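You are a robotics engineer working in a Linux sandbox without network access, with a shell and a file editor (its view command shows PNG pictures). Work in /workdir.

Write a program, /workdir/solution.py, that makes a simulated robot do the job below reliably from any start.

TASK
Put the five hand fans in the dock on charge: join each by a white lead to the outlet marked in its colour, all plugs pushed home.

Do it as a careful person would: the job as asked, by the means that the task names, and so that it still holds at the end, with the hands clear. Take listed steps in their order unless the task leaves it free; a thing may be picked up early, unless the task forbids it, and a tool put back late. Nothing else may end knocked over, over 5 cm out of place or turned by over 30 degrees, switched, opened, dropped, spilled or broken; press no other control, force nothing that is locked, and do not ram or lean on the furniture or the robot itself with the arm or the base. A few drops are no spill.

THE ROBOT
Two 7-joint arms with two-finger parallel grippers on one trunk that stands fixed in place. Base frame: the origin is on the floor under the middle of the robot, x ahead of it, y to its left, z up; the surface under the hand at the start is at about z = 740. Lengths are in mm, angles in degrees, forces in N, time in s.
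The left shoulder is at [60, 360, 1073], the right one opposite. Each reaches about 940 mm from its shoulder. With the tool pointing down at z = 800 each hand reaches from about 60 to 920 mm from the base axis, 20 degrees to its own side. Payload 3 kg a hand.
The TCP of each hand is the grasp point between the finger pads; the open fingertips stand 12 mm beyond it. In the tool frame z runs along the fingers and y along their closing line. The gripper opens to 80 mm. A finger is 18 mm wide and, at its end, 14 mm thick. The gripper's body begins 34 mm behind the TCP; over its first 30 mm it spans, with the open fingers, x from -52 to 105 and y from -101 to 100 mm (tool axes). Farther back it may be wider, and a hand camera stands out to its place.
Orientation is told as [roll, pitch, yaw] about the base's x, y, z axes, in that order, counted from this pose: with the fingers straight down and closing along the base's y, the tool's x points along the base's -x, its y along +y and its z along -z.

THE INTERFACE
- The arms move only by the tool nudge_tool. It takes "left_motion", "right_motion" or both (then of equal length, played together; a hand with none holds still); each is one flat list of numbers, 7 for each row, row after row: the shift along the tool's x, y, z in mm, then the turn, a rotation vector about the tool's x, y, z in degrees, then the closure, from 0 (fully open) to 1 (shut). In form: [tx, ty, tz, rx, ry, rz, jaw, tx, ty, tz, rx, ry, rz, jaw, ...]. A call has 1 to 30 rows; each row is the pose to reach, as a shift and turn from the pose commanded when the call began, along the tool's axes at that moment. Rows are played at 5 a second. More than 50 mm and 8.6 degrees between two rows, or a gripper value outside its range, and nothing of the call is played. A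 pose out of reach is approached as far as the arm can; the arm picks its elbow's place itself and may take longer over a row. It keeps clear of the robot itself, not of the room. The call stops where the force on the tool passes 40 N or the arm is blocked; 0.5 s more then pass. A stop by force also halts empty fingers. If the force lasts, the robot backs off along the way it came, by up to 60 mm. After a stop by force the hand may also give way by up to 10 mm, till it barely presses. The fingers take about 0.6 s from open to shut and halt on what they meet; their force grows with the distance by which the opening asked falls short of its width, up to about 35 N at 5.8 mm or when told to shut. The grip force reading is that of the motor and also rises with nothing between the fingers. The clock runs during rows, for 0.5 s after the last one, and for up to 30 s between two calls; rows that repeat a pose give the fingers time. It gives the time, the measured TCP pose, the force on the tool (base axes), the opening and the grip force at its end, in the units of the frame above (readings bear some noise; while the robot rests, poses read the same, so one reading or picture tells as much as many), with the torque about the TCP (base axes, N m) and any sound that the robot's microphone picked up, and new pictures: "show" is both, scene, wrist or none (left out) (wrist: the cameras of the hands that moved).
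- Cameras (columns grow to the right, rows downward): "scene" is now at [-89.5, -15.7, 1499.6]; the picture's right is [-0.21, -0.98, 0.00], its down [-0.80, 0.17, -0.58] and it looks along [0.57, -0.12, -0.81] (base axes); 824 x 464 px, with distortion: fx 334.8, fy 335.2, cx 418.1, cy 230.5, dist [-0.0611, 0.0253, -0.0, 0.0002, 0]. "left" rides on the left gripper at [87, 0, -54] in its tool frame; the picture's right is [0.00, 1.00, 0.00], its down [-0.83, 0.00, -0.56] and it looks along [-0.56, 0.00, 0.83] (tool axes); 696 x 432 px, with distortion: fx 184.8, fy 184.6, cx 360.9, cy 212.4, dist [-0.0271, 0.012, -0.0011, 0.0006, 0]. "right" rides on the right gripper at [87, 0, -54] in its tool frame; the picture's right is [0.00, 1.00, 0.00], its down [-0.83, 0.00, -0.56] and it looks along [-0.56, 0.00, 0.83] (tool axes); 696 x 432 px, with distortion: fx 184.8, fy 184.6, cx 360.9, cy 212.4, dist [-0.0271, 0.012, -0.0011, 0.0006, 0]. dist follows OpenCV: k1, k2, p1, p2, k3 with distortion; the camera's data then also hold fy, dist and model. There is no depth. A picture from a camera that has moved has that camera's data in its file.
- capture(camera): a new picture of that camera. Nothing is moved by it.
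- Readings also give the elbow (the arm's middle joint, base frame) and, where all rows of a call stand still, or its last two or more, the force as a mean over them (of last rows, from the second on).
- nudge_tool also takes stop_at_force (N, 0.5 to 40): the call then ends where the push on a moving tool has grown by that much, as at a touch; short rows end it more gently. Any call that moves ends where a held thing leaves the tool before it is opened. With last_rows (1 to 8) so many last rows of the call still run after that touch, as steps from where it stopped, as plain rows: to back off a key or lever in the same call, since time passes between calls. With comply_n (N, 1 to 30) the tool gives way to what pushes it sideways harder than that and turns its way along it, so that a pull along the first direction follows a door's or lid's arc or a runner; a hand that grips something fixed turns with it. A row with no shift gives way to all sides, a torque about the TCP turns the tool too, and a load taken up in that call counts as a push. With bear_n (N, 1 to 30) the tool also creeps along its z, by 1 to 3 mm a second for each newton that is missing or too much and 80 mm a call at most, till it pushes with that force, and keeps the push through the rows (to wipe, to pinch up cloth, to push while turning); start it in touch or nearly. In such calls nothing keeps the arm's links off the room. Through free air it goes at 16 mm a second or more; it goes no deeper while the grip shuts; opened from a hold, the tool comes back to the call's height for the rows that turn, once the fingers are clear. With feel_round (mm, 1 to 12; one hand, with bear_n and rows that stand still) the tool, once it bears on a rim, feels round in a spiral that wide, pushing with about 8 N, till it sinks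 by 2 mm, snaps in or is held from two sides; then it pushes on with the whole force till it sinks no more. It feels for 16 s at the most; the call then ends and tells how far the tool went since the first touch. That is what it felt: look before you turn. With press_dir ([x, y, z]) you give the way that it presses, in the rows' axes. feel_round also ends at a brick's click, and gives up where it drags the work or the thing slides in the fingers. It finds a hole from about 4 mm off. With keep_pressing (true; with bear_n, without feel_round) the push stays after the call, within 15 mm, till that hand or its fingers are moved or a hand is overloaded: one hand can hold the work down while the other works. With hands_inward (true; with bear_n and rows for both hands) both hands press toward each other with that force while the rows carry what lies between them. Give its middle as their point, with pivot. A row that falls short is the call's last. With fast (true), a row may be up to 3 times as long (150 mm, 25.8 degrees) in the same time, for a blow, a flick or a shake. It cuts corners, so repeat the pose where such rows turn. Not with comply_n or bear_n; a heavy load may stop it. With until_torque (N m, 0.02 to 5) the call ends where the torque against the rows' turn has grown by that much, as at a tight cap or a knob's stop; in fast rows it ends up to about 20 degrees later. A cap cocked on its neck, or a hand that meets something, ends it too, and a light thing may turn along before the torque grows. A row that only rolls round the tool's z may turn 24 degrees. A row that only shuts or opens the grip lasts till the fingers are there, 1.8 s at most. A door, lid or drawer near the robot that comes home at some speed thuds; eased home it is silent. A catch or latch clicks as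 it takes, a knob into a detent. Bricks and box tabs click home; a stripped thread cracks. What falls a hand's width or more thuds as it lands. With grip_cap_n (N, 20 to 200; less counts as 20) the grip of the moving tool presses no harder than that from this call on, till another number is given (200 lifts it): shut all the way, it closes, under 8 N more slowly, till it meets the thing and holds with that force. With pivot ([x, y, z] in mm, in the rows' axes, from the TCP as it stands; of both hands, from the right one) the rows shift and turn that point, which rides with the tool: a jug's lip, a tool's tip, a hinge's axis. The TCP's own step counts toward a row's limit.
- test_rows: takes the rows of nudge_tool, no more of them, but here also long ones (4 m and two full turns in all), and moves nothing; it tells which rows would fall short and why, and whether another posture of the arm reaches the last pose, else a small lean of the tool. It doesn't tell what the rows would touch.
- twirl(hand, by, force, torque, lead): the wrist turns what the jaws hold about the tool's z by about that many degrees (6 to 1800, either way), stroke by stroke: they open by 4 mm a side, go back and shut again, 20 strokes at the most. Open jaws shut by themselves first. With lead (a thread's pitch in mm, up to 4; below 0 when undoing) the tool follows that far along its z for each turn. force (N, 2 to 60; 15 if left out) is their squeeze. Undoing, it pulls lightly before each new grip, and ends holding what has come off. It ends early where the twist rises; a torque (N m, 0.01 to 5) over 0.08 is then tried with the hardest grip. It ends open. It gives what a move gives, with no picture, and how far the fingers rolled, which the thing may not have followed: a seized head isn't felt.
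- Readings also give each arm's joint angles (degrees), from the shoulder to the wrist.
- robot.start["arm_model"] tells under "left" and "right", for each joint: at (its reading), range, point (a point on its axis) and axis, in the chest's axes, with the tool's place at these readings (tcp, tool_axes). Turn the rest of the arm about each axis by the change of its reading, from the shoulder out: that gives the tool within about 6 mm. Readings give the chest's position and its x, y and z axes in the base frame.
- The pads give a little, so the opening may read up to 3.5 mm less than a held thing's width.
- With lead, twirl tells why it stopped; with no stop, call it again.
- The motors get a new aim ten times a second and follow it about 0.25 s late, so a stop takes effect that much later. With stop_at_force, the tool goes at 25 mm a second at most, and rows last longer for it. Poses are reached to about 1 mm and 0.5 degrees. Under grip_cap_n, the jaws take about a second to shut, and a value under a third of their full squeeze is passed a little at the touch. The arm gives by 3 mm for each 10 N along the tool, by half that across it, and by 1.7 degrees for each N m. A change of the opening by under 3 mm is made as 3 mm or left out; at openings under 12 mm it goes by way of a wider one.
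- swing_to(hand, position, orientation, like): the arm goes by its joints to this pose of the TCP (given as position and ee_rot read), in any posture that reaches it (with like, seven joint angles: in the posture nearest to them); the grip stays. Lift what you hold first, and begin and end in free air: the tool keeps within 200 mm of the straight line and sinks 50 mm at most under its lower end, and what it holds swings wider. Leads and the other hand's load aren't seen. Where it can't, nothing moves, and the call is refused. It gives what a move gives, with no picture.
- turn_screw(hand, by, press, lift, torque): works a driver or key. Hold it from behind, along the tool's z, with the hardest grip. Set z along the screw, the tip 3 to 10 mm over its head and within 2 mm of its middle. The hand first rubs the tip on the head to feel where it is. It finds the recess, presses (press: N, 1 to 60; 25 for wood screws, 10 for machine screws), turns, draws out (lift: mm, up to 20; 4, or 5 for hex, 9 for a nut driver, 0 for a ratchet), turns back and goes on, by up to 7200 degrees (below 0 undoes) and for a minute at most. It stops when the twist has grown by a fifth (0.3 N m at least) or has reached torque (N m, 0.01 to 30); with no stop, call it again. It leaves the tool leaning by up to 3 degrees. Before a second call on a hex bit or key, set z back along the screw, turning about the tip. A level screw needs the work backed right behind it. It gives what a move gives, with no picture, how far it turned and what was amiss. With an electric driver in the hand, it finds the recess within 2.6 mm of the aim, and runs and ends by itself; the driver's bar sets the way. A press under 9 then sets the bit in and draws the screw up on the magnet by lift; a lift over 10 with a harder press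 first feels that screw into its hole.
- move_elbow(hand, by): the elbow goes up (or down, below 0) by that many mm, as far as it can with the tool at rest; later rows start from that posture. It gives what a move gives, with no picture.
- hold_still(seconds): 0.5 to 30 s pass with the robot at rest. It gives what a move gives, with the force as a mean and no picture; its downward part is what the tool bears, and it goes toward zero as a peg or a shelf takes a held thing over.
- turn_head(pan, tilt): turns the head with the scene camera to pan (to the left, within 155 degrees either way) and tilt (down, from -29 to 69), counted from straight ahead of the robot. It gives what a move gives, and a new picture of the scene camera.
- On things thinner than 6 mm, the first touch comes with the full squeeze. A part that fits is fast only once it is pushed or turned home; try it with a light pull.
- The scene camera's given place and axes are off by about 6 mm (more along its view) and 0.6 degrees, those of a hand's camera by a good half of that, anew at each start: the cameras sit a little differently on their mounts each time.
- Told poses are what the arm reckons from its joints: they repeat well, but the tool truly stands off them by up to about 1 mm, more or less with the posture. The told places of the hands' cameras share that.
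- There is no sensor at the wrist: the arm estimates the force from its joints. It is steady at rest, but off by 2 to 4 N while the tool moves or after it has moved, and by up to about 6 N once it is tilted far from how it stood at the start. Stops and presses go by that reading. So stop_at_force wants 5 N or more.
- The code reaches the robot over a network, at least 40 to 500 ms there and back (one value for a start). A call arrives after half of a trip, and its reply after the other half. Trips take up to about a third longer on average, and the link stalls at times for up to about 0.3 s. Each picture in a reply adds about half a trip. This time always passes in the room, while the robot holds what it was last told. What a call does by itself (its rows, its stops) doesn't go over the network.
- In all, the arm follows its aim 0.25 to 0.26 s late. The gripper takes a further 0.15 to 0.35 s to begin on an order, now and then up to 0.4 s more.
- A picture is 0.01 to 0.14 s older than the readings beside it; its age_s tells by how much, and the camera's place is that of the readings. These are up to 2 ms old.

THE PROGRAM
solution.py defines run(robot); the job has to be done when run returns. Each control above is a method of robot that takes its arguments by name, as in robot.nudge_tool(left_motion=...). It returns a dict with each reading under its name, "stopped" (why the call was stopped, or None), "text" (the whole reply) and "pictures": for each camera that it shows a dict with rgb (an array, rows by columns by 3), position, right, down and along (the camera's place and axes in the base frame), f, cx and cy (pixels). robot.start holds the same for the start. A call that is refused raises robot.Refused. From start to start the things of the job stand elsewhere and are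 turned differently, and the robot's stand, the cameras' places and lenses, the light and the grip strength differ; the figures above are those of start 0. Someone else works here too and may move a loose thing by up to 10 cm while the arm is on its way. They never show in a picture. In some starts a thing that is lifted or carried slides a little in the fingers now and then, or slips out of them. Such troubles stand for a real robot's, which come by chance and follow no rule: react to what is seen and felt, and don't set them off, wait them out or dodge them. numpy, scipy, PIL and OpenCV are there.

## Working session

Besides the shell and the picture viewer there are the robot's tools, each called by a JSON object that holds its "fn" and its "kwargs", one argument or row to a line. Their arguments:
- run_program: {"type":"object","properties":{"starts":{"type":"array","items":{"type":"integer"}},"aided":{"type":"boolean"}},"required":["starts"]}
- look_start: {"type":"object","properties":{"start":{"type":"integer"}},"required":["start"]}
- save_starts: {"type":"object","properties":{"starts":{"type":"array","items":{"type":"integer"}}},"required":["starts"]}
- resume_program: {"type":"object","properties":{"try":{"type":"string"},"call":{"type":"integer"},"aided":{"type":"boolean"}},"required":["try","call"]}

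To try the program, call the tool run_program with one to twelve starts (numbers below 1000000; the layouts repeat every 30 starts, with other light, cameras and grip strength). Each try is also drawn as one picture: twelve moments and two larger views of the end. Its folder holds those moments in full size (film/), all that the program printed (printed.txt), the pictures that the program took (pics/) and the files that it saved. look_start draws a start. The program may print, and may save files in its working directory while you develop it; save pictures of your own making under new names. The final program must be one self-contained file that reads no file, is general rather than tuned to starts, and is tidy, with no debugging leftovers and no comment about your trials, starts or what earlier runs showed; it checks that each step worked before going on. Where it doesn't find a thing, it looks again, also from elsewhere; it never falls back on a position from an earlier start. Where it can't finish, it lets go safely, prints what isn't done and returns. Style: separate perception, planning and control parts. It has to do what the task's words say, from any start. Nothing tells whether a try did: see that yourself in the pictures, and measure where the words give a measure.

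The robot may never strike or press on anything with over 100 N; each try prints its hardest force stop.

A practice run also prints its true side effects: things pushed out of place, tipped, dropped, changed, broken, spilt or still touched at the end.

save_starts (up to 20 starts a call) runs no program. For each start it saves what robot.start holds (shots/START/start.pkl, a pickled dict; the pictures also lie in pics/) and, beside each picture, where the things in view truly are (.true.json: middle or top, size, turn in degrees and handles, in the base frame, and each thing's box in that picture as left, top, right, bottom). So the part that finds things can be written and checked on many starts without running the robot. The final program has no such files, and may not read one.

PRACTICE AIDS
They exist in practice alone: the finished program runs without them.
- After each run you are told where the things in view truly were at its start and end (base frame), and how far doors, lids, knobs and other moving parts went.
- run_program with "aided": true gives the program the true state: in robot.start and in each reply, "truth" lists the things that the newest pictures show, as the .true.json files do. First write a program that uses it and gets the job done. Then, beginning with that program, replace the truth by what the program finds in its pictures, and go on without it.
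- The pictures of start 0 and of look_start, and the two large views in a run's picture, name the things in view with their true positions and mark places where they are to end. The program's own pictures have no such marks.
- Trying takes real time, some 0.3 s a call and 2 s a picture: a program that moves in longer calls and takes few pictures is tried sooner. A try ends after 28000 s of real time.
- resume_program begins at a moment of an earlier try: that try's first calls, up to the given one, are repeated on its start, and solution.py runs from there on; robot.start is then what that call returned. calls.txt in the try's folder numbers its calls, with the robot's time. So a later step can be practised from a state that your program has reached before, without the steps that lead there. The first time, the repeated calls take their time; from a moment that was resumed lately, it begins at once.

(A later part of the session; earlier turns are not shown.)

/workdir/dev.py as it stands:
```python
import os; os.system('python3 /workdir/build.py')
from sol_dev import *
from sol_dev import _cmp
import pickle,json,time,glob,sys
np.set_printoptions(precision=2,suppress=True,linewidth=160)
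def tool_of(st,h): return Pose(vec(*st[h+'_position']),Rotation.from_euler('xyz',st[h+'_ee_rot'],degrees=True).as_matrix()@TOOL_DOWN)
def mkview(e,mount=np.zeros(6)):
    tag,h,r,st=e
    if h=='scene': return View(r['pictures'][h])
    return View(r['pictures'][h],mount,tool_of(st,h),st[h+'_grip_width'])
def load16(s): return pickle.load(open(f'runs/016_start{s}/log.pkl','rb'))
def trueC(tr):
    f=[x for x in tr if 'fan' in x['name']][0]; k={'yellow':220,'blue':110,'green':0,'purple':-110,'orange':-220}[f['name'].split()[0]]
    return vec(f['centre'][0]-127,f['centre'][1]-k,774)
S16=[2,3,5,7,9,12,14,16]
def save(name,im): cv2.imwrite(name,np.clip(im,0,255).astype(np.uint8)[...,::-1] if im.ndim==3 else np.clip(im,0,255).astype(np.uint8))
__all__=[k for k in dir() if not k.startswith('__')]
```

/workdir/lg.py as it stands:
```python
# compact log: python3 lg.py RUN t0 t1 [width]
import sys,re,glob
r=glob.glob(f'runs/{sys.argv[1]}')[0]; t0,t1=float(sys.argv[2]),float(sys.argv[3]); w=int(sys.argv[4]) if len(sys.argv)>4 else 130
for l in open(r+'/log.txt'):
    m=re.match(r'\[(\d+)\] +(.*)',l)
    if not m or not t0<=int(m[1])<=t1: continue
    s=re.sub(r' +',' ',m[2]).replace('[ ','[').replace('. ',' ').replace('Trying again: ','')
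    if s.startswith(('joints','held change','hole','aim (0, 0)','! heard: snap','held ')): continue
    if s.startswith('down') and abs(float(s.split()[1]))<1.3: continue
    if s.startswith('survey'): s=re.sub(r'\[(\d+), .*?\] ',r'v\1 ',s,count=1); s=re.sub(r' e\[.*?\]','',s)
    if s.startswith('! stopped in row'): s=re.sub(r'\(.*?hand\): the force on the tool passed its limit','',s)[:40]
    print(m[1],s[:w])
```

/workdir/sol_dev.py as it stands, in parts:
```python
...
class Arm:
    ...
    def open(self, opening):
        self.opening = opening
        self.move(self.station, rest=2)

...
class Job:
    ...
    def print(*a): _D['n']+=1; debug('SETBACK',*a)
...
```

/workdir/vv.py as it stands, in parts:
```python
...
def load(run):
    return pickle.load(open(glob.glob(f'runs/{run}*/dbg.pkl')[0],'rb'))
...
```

```bash
cd /workdir; for s in 14 16; do echo == $s; grep -E " held [0-9]|push|loose|seen depth|SETBACK|aim" runs/044_start$s/log.txt | sed -E 's/ +/ /g; s/held ([0-9]+) (.).* (s0\.)/held \1 \2 \3/' | cut -c1-120; done
```

```text
== 14
[147] held 26 s s0.59 e[-0. 0.3 0.4] tilt2
[151] aim (0, 0) [0.2 0.1 2.5]
[155] push [ 0.5 1. -2.2] [ 0.5 -0.6 2.7] False 12.1
[155] held 27 s s0.56 e[-0.7 1.5 -0.3] tilt15
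[155] seen depth 3.14
[158] loose 28 [([642.0, -10.0, 797.0], 15)]
[163] push [ 0.9 -0.3 -3.4] [ 1.1 -0.6 3.4] False 12.1
[166] loose 29 [([642.0, -10.0, 797.0], 16)]
[170] push [ 0.1 -0.4 -4.8] [ 0. -1.7 5. ] False 12.1
[174] loose 30 [([642.0, -11.0, 797.0], 17)]
[178] push [ 1.7 -0.1 -4.6] [ 2.1 -1.6 5.9] False 11.5
[181] loose 31 [([643.0, -11.0, 797.0], 19)]
[186] push [ 0.2 0. -5.7] [-0.1 -1.4 6. ] False 11.5
[186] SETBACK Trying again: the small plug didn't go into its hole.
[267] held 40 s s0.59 e[-0.8 -0.5 1.1] tilt7
[272] aim (0, 0) [-0.2 -0.2 1.6]
[276] push [-0.6 0.1 -7. ] [-0.2 -2.1 4.8] True 12.1
[338] held 49 l s0.32 e[-1.1 0. -0. ] tilt2
[343] aim (0, 0) [ 0.3 -0.1 2.3]
[346] push [ 0.4 -0.1 -2.7] [ 1.2 -2.7 4.9] False 16.2
[346] held 50 l s0.38 e[-1.3 0.6 0.4] tilt11
[346] seen depth 3.05
[349] loose 51 [([523.0, -11.0, 797.0], 8)]
[354] push [-1.2 -0.3 -5.7] [ 2.5 -1.1 4. ] False 16.2
[357] loose 52 [([523.0, -10.0, 797.0], 9)]
[361] push [-0.2 0.2 -4.8] [ 1.2 -2.7 2.1] False 17.6
[364] loose 53 [([524.0, -11.0, 797.0], 11)]
[369] push [ 0.7 -0.4 -5.9] [ 1. -1.9 5.2] False 16.0
[372] loose 54 [([523.0, -10.0, 797.0], 9)]
[376] push [-0.8 0.1 -6.5] [-3.2 -4. 5.6] False 17.5
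[376] SETBACK Trying again: the large plug didn't go into its hole.
[455] SETBACK Trying again: the large plug isn't in sight.
[505] SETBACK Trying again: the large plug isn't in sight.
[633] SETBACK Trying again: the fingers didn't shut cleanly on the large plug.
[681] SETBACK Trying again: the fingers didn't shut cleanly on the large plug.
[746] SETBACK Trying again: the fingers didn't shut cleanly on the large plug.
[829] SETBACK Trying again: the large plug isn't in sight.
[891] SETBACK Trying again: the large plug isn't in sight.
[932] SETBACK Trying again: the large plug isn't in sight.
[978] SETBACK Trying again: the large plug isn't in sight.
[1026] SETBACK Trying again: the large plug isn't in sight.
[1030] SETBACK Stopping: enough.
[1034] SETBACK Not done: the small plug for fan 1 from the left isn't home.
[1034] SETBACK Not done: the small plug for fan 2 from the left isn't home.
[1034] SETBACK Not done: the small plug for fan 4 from the left isn't home.
[1034] SETBACK Not done: the small plug for fan 5 from the left isn't home.
[1034] SETBACK Not done: the large plug for fan 1 from the left isn't home.
[1034] SETBACK Not done: the large plug for fan 2 from the left isn't home.
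[1034] SETBACK Not done: the large plug for fan 3 from the left isn't home.
[1034] SETBACK Not done: the large plug for fan 4 from the left isn't home.
[1034] SETBACK Not done: the large plug for fan 5 from the left isn't home.
== 16
[217] held 32 s s0.48 e[-0.2 0.3 -0.3] tilt1
[223] aim (0, 0) [0.1 0.2 2.2]
[228] push [ 3.2 -0.2 -3.3] [-0.8 0.1 2.1] False 12.0
[228] held 33 s s0.23 e[-1. -0.5 1.2] tilt22
[228] seen depth 3.25
[231] loose 34 [([695.0, 41.0, 797.0], 22)]
[237] push [ 3.5 0.1 -6.2] [ 0.9 -5. 25.4] False 11.8
[243] loose 35 [([704.0, 50.0, 791.0], 74)]
[245] SETBACK Trying again: the small plug didn't go into its hole.
[482] SETBACK Trying again: the fingers didn't shut cleanly on the small plug.
[603] SETBACK Trying again: the fingers didn't shut cleanly on the small plug.
[667] SETBACK Trying again: the fingers didn't shut cleanly on the small plug.
[788] SETBACK Trying again: the fingers didn't shut cleanly on the small plug.
[910] SETBACK Trying again: the fingers didn't shut cleanly on the small plug.
[972] SETBACK Stopping: enough.
[976] SETBACK Not done: the small plug for fan 1 from the left isn't home.
[976] SETBACK Not done: the small plug for fan 2 from the left isn't home.
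[976] SETBACK Not done: the small plug for fan 3 from the left isn't home.
[976] SETBACK Not done: the small plug for fan 4 from the left isn't home.
[976] SETBACK Not done: the small plug for fan 5 from the left isn't home.
[976] SETBACK Not done: the large plug for fan 1 from the left isn't home.
[976] SETBACK Not done: the large plug for fan 2 from the left isn't home.
[976] SETBACK Not done: the large plug for fan 3 from the left isn't home.
[976] SETBACK Not done: the large plug for fan 4 from the left isn't home.
[976] SETBACK Not done: the large plug for fan 5 from the left isn't home.
```

```bash
cd /workdir; python3 lg.py 041_start11 925 1530 135 | grep -v -E "^[0-9]+ (after|tether|scene|aim|leads|cord|lane|! .* out of reach)" | cut -c1-135 | head -70
```

```text
925 SETBACK the small plug didn't go into its hole.
935 down 7.5 [-1.6 1.4 0.5]
953 survey 12 v105 4 plugs; s[468 200 745.] h-99 r0 p0 s0.59 tilt90
966 close 110 s[468 200 745.] h-99 r0 p0 s0.60 e[-0.1 0.2 1.2] tilt90
972 grip 13.6
972 SETBACK the fingers didn't shut cleanly on the small plug.
993 survey 13 v111 4 plugs; s[466 198 745.] h84 r0 p-0 s0.48 tilt90
993 carry small 0.0 [465.8 197.9 753.7] [-95.6 0 0 ] [429.2 310.4 744.3] -105.0
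1010 close 117 s[466 198 745.] h84 r0 p-0 s0.48 e[2.2 0 1.2] tilt90
1016 grip 13.2
1021 down 2.76 [1.1 0 -0.6]
1026 caged 118 None
1048 survey 14 v119 3 plugs; 
1048 SETBACK the small plug isn't in sight.
1062 withdraw failed [582.5 -115.2 929.7] [31.5, 71.5, 17.3, 25.4, 5.3, 110.2, 41.9]
1081 survey 15 v125 4 plugs; l[427 315 746.] h-102 r19 p-1 s0.53 FALSE
1100 haul 20.0 13.66 [440.8 339.3 766.6] -60.35 [457.5 250.6 743.7] -90.0
1114 down -1.67 [1 0 1.]
1118 grip 3.6
1151 survey 16 v137 4 plugs; l[492 313 745.] h32 r0 p-0 s0.59 tilt90
1151 SETBACK the small plug isn't in sight.
1178 survey 17 v143 4 plugs; l[492 313 745.] h32 r0 p-0 s0.59 tilt90
1198 SETBACK the small plug isn't in sight.
1212 withdraw failed [646.8 124.2 984.7] [34.9, 66.8, 10.1, 23.9, -1.7, 98.9, 39.9]
1231 survey 18 v154 4 plugs; s[453 204 745.] h-92 r0 p-0 s0.56 tilt90
1253 haul 20.0 3.17 [462.3 234 757.7] -83.63 [448.3 355.4 744.3] -90.0
1263 down -1.51 [1.5 -0.4 -2.8]
1267 grip 2.4
1300 survey 19 v166 4 plugs; 
1316 close 172 s[443 288 745.] h68 r0 p-0 s0.52 e[2.2 0.6 3.2] tilt97
1323 grip 13.8
1323 SETBACK the fingers didn't shut cleanly on the small plug.
1344 survey 20 v173 4 plugs; 
1358 close 179 s[441 291 745.] h-109 r0 p0 s0.55 e[0.5 -0.1 2.2] tilt96
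1364 grip 13.6
1364 SETBACK the fingers didn't shut cleanly on the small plug.
1384 survey 21 v180 4 plugs; 
1398 close 186 s[441 292 745.] h-109 r0 p0 s0.55 e[-0 -0.7 2.1] tilt95
1405 grip 13.6
1405 SETBACK the fingers didn't shut cleanly on the small plug.
1425 survey 22 v187 4 plugs; 
1425 haul 10.0 3.76 [428.3 261.8 752.5] 62.94 [448.4 400.4 744.3] -105.0
1450 grip 2.6
1483 survey 23 v194 4 plugs; s[455 402 748.] h-124 r17 p10 s0.63 tilt101
1483 carry small 0.0 [454.8 402.1 755.7] [56.1 0 0 ] [439.5 430.4 744.3] 60.0
1500 close 200 s[455 402 748.] h-124 r17 p10 s0.69 e[0.4 -0.6 -0.2] tilt101
1506 grip 13.8
1515 caged 201 s[438 430 744.] h-120 r0 p0 s0.63 e[0.7 0.2 3.7] tilt98
1519 grip 13.6
1519 SETBACK the fingers didn't shut cleanly on the small plug.
1522 FAN 4 -168.0
```

```bash
cd /workdir && python3 lg.py 044_start16 245 700 135 | grep -v -E "^[0-9]+ (after|tether|scene|aim|leads|cord|lane|! .* out of reach)" | cut -c1-135 | head -50; grep -n "forced" src/h_job.py
```

```text
245 SETBACK the small plug didn't go into its hole.
255 down 6.4 [-0.9 -2.3 3.4]
275 survey 3 v37 10 plugs; l[459 9 747.] h148 r8 p-11 s0.80 tilt77 / s[426 187 747.] h-177 r90 p0 s0.48 tilt90
275 carry small 0.0 [425.5 187.3 754.4] [3.2 0 0 ] [428.4 70.1 743.7] -15.0
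291 close 42 s[426 187 747.] h-177 r90 p0 s0.48 e[-0.4 0 -1.3] tilt90
297 grip 6.7
308 caged 43 s[433 69 744.] h-171 r0 p0 s0.67 e[0.9 -0.1 2.8] tilt90
313 caged 44 None
333 survey 4 v45 10 plugs; s[431 73 747.] h-163 r90 p-0 s0.62 tilt87
333 carry small 0.0 [430.9 72.5 754.4] [16.6 0 0 ] [428.6 -94.9 743.7] 30.0
348 close 50 s[431 73 747.] h-163 r90 p-0 s0.62 e[0 1 -0.5] tilt87
354 grip 7.0
366 caged 51 s[431 -91 744.] h-119 r0 p-0 s0.63 e[0.2 0 2.8] tilt90
387 survey 5 v52 10 plugs; s[429 -87 748.] h-117 r90 p-0 s0.79 tilt90
387 carry small 0.0 [428.5 -87.2 755.2] [63 0 0.] [458.6 -139.3 744.5] 60.0
404 close 57 s[427 -89 748.] h-119 r90 p-0 s0.64 e[-0.2 -0.7 -0 ] tilt90
411 grip 6.7
416 down 2.59 [-2.3 -2 1 ]
421 caged 58 s[458 -136 745.] h86 r0 p0 s0.53 e[1.1 -0.7 2 ] tilt90
442 survey 6 v59 10 plugs; s[461 -133 748.] h-92 r90 p-0 s0.62 tilt90
442 carry small 0.0 [461 -132.9 755.2] [88.3 0 0 ] [428.3 -64.4 744.5] 30.0
460 close 64 s[461 -133 748.] h-92 r90 p-0 s0.62 e[2.2 -0.7 1.9] tilt90
467 grip 7.0
478 caged 65 s[428 -66 744.] h-146 r0 p-0 s0.42 e[0.7 0.7 2.5] tilt90
482 grip 7.0
482 SETBACK the fingers didn't shut cleanly on the small plug.
505 survey 7 v66 10 plugs; s[428 -64 748.] h-147 r69 p-1 s0.89 tilt90
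505 carry small 0.0 [427.6 -64.5 755.6] [33.3 0 0 ] [428.6 -139.4 744.5] 45.0
523 close 72 s[427 -65 748.] h-148 r69 p-1 s0.74 e[0.5 -0.7 -1.5] tilt90
529 grip 6.7
534 down 1.79 [-2.6 -0.4 3.5]
539 caged 73 None
563 survey 8 v74 10 plugs; s[430 -135 748.] h-115 r68 p-3 s0.89 tilt90
563 carry small 0.0 [429.9 -135.1 755.7] [64.7 0 0 ] [428.6 -139.4 744.5] 60.0
581 close 80 s[429 -136 748.] h-116 r67 p-3 s0.70 e[0.2 -1 -0.8] tilt90
588 grip 6.7
592 down 1.59 [-1.5 0.4 1 ]
597 caged 81 s[431 -138 745.] h-108 r0 p0 s0.56 e[1.2 -0.1 2 ] tilt90
603 grip 7.0
603 SETBACK the fingers didn't shut cleanly on the small plug.
626 survey 9 v82 10 plugs; s[431 -132 747.] h-112 r90 p0 s0.54 tilt90
626 carry small 0.0 [431.1 -131.8 754.4] [68.1 0 0 ] [428.5 -49.9 743.7] 30.0
645 close 88 s[431 -132 747.] h-112 r90 p0 s0.54 e[1.1 0 -0.4] tilt90
651 grip 6.7
657 down 1.56 [-1.7 0.6 1 ]
662 caged 89 s[428 -52 744.] h-151 r0 p0 s0.46 e[0.3 1.4 3.3] tilt90
667 grip 7.0
667 SETBACK the fingers didn't shut cleanly on the small plug.
688 survey 10 v90 10 plugs; s[427 -51 747.] h-152 r69 p-1 s0.71 tilt90
688 carry small 0.0 [427.1 -51.5 754.9] [27.7 0 0 ] [428.7 -169.9 743.7] 45.0
482:        forced = -10 if shape is SMALL else (-10, 9)[len(self.seated) % 4 > 1]  #DBG
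485:            return insertion_station(hole + dock.frame.R @ (x, y, 0), held, dock, 0, INSERTION_TILT[shape] + forced)
```

```bash
cd /workdir && python3 vv.py 041_start11 4 1.6 260,130,460,330 110 117 118 172 179 186 200 201
```

```text
(no output)
```

View /workdir/v/m.png

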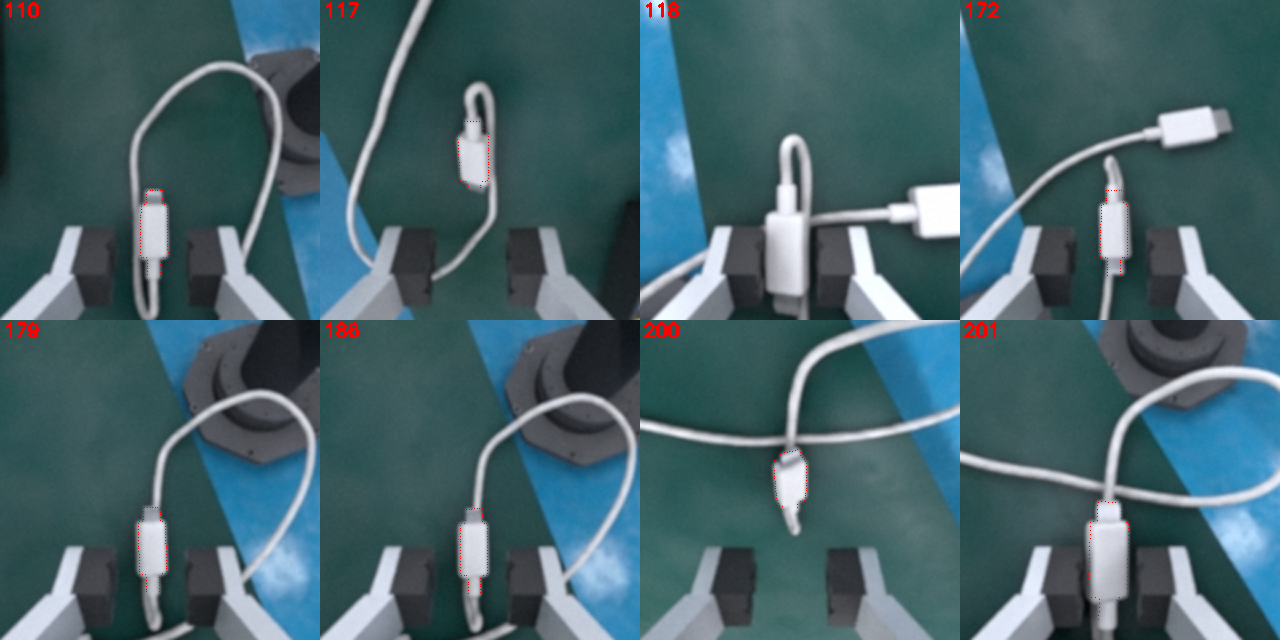

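```bash
cd /workdir && python3 lg.py 041_start16 1644 1880 125 | grep -v -E "^[0-9]+ (after|tether|aim|cord|! .* out of reach)" | cut -c1-125 | head -50; cat > fm.py <<'E'
# fm.py RUN : when fans / seated small plugs moved (truth)
import pickle,sys,numpy as np
D=pickle.load(open(f'runs/{sys.argv[1]}/dbg.pkl','rb')); last={}
for i,e in enumerate(D['views']):
    for x in e['truth'] or []:
        if 'fan' in x['name']:
            c=np.array(x['centre']); p=last.get(x['name'])
            if p is not None and (np.linalg.norm(c-p[0])>2.5 or abs(x['tilt']-p[2])>2): print(x['name'],'between views',p[1],i,'t',round(D['views'][p[1]]['t']),round(e['t']),c-p[0],'tilt',x['tilt'])
            last[x['name']]=(c,i,x['tilt'])
E
for s in 10 11 14 16 17 19; do echo $s; python3 fm.py 041_start$s | head -6; done
```

```text
1644 FAN 4 -168.0
1660 survey 26 v246 4 plugs; 
1660 leads [9,168 -28,169 d10c] *[-5,-196 -42,-190 d19c]
1660 carry small 2.7 [567 -146.1 755.1] [81.3 -15 0 ] [468.6 -154.7 743.7] -75.0
1672 close 251 s[566 -156 744.] h81 r0 p-0 s0.80 e[0.4 0.6 -0.2] tilt90
1677 down 1.54 [-0.2 1 0 ]
1679 grip 11.8
1684 down 1.74 [-0.2 -0.3 4.7]
1705 survey 27 v252 4 plugs; 
1705 leads [9,168 -28,169 d7c] *[-101,-194 -42,-189 d87]
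1716 close 257 s[469 -154 744.] h108 r0 p-0 s0.87 e[-0.8 0.5 -0.2] tilt90
1723 grip 12.3
1723 transfer 0 4 [-130 -209.9 -34 ]
1731 scene 12 [-76 -234 412.] [-58 -228 38.] 9
1734 scene 13 [-143 -173 412.] [-107 -226 36.] 5
1736 scene 14 [-144 -172 341.] [-117 -224 -11.] 0
1739 scene 15 [-44 -191 252.] [-103 -226 -21.] 71
1754 push [-0 1 -0.4] [-1.1 -0.1 4.9] False 12.3
1762 push [0.8 -0.1 -3.7] [-1.2 0.2 1.9] False 12.3
1766 push [0.8 -0.2 -3.8] [-0.5 -0.2 0.6] False 12.3
1770 push [0.1 -0.5 -3.4] [0.1 -1.2 1.4] False 12.3
1776 push [-0.1 -0.4 -7.1] [-0.1 -1.1 4.3] True 12.3
1796 survey 28 v260 3 plugs; l[476 -185 749.] h174 r90 p-0 s0.68 tilt90
1796 lane [16.7 -236.5 -13.1] 0.88
1796 leads [9,168 -28,169 d9c] *[- -94,-225 d41]
1796 carry large 0.0 [476 -185.3 755.6] [-6 0 0.] [428.6 -94.8 744.4] -0.0
1810 close 265 l[476 -185 749.] h174 r90 p-0 s0.68 e[0.9 -0.9 -0.8] tilt90
1816 grip 8.4
1825 down 4.56 [-1 0.1 1.2]
1830 caged 266 l[431 -93 745.] h159 r0 p-0 s0.67 e[-0 0.3 1 ] tilt90
1835 grip 16.2
1835 transfer 0 2 [-130 -58.5 -34 ]
1855 push [-0.7 0.7 -9.8] [-1.4 -1.6 0.2] True 16.2
1874 final 273
1874 stands small 0.42
1874 SETBACK The small plug of fan 5 from the left has come out.
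10
11
14
16
orange hand fan between views 265 279 t 1810 1899 [-3. 34.  6.] tilt 10
17
green hand fan between views 114 119 t 782 821 [-62. -13.  16.] tilt 91
green hand fan between views 119 120 t 821 833 [-3.  0.  1.] tilt 86
green hand fan between views 377 378 t 2674 2890 [ 1.  3. -1.] tilt 93
green hand fan between views 417 423 t 3103 3282 [ 2.  1. -1.] tilt 102
19
```

```bash
cd /workdir && python3 - <<'E'
import pickle
D=pickle.load(open('runs/041_start16/dbg.pkl','rb'))
for i in range(259,270):
    e=D['views'][i]
    print(i,round(e['t']),[(x['name'][:6],[round(v) for v in x['centre']],x.get('tilt')) for x in e['truth'] if 'orange' in x['name'] or (x['name']=='small plug' and x['centre'][1]<-120)])
E
python3 vv.py 041_start16 3 0.62 - 259 260 261 265 266 267 268 269 270; ls runs/041_start16/film
```

```text
259 1781 [('small ', [687, -179, 794], 3), ('orange', [696, -180, 769], 0)]
260 1787 [('small ', [687, -179, 794], 3), ('orange', [696, -180, 769], 0)]
261 1789 [('small ', [687, -179, 794], 3), ('orange', [696, -180, 769], 0)]
262 1792 [('small ', [687, -179, 794], 3)]
263 1794 [('small ', [687, -179, 794], 3)]
264 1796 [('small ', [687, -179, 794], 3)]
265 1810 [('small ', [687, -179, 794], 3), ('orange', [696, -180, 769], 0)]
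266 1830 [('small ', [687, -179, 794], 2)]
267 1844 [('small ', [683, -138, 799], 11)]
268 1859 [('small ', [683, -138, 799], 11)]
269 1866 [('small ', [683, -138, 799], 11)]
00_0s.png
01_76s.png
02_192s.png
03_320s.png
04_539s.png
05_656s.png
06_962s.png
07_1320s.png
08_1721s.png
09_1737s.png
10_1930s.png
11_2216s.png
```

View /workdir/v/m.png

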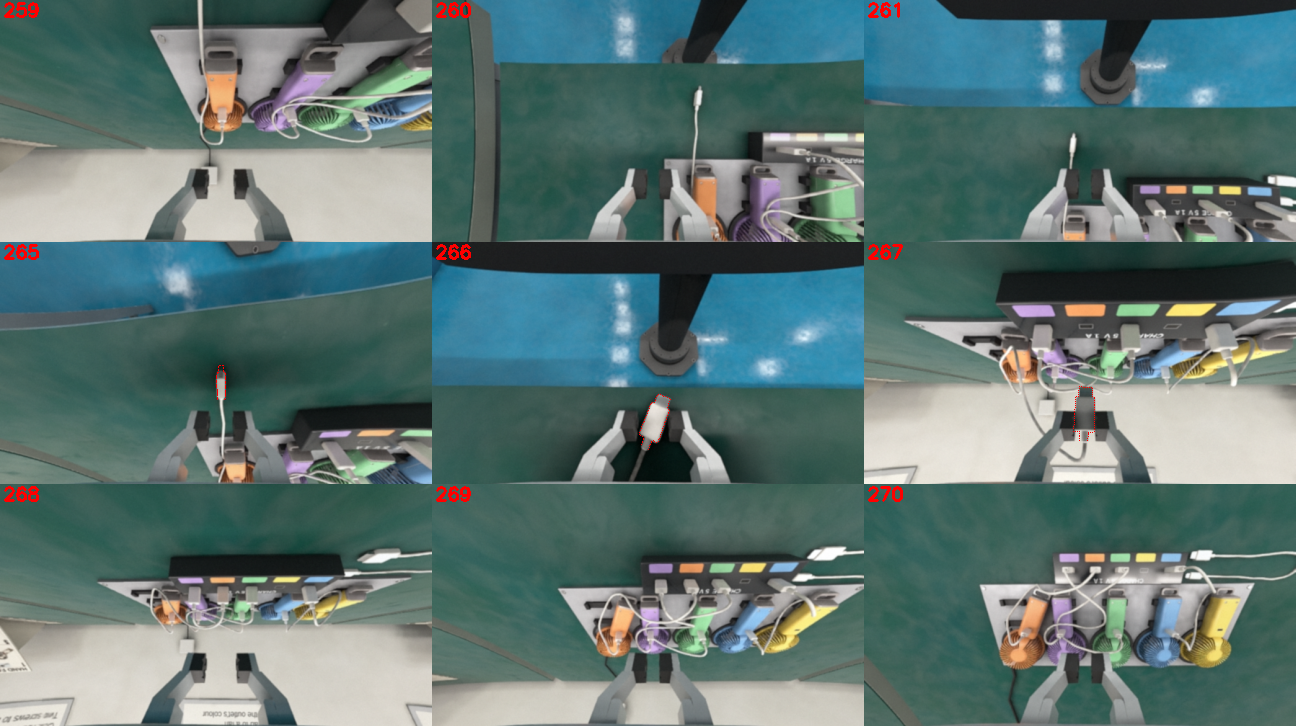

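```bash
cd /workdir; python3 - <<'E'
import re,glob,pickle,numpy as np
for r in sorted(glob.glob('runs/041*/log.txt')):
    if 'start17' in r: continue
    L=[re.sub(r' +',' ',l).replace('[ ','[').replace(' ]',']') for l in open(r)]
    dock=[float(v) for v in re.search(r'\] \[(.*?)\]',[l for l in L if ' dock ' in l][0].split('dock')[1])[1].split()]
    fan=None; o=[]; big=False
    for l in L:
        m=re.search(r'FAN (\d)',l)
        if m:
            if o: print(r[9:-8],fan,' '.join(o))
            fan=int(m[1]); o=[]; row=(2-fan)*110
        m=re.search(r'lane \[(.*?)\] (.*)',l)
        if m: v=[float(t) for t in m[1].split()]; o.append(f"L({v[1]-row:.0f},z{v[2]:.0f})")
        m=re.search(r'\*\[- (-?\d+),(-?\d+)',l)
        if m: o.append(f"P({m[1]},{int(m[2])-row})")
        m=re.search(r'close \d+ l.* r(\d+)',l)
        if m: o.append('edge' if int(m[1])>50 else 'flat' if int(m[1])<15 else 'r'+m[1])
        m=re.search(r'carry large \S+ \[.*?\] \[.*?\] \[(.*?)\]',l)
        if m: v=[float(t) for t in m[1].split()]; o.append(f"->({v[0]-dock[0]:.0f},{v[1]-dock[1]-row:.0f})")
        m=re.search(r'caged \d+ (l.* r(\d+)|None)',l)
        if m and o: o.append('c:'+(m[2] or 'None'))
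    if o: print(r[9:-8],fan,' '.join(o))
E
```

```text
start10 2 L(-24,z3) P(-85,-56) ->(-142,-28) flat c:0 L(-6,z4) P(-135,-32) ->(-142,2) flat c:0 L(10,z4) P(-134,-2) ->(-142,32) flat c:0
start10 1 L(58,z-17) P(-76,73) ->(-142,-80) edge c:0
start10 3 L(-37,z-19) P(-86,-41) ->(-142,82) edge c:0
start10 0 L(23,z-16) P(-80,14) ->(-142,-85) edge c:None L(28,z-26) P(-134,-91) ->(-142,-55) flat c:0
start10 4 L(-9,z-1) P(-102,16) flat
start11 2 L(-51,z3) P(-99,-30) ->(-142,91) edge c:0
start11 1 L(49,z-13) P(-90,63) ->(-142,-80) edge c:0 L(43,z-8) P(-135,-79) ->(-142,-50) flat c:0
start11 3 L(-54,z-15) P(-90,-62) ->(-142,81) edge c:0 L(-49,z-8) P(-134,79) ->(-142,51) flat c:0
start11 0 P(-84,47) P(-84,46) P(-78,52) P(-78,52) P(-78,53)
start11 4 L(-17,z-14) P(-86,-5) ->(-143,86) edge c:None L(-20,z-23) P(-135,90) flat
start11 0 L(-21,z-8) P(-128,0) flat
start14 2 L(-52,z5) P(-90,-20) ->(-142,-14) flat c:0
start14 1 L(59,z-16) P(-74,75) ->(-142,-80) edge c:0
start14 3 L(-58,z-15) P(-95,-76) ->(-142,81) edge c:0
start14 0 L(28,z-17) P(-82,14) flat
start14 4 L(-16,z-21) P(-88,11) ->(-132,-109) edge c:None L(-93,z-29) P(-132,-96) flat
start16 2 L(-49,z6) P(-88,-15) ->(-142,-16) flat c:0
start16 1 L(57,z-14) P(-82,73) ->(-142,-80) edge c:0 L(46,z-5) P(-135,-79) ->(-142,-50) flat c:0
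start16 3 L(18,z21) P(-104,-66) ->(-102,-71) flat c:0
start16 4 L(-16,z-13) P(-94,-5) ->(-142,84) edge c:0
start19 2 L(-63,z4) P(-70,-17) ->(-141,-29) flat c:0 c:0
start19 1 L(23,z-13) P(-84,49) ->(-102,70) flat c:0
start19 3 L(-58,z-18) P(-89,-74) ->(-141,81) edge c:0
start19 0 L(34,z-17) P(-81,29) flat
start19 4 L(-43,z-22) P(-85,-47) ->(-141,86) edge c:None L(-38,z-24) P(-133,89) ->(-141,56) flat c:0 L(-54,z-26) P(-147,50) flat
```

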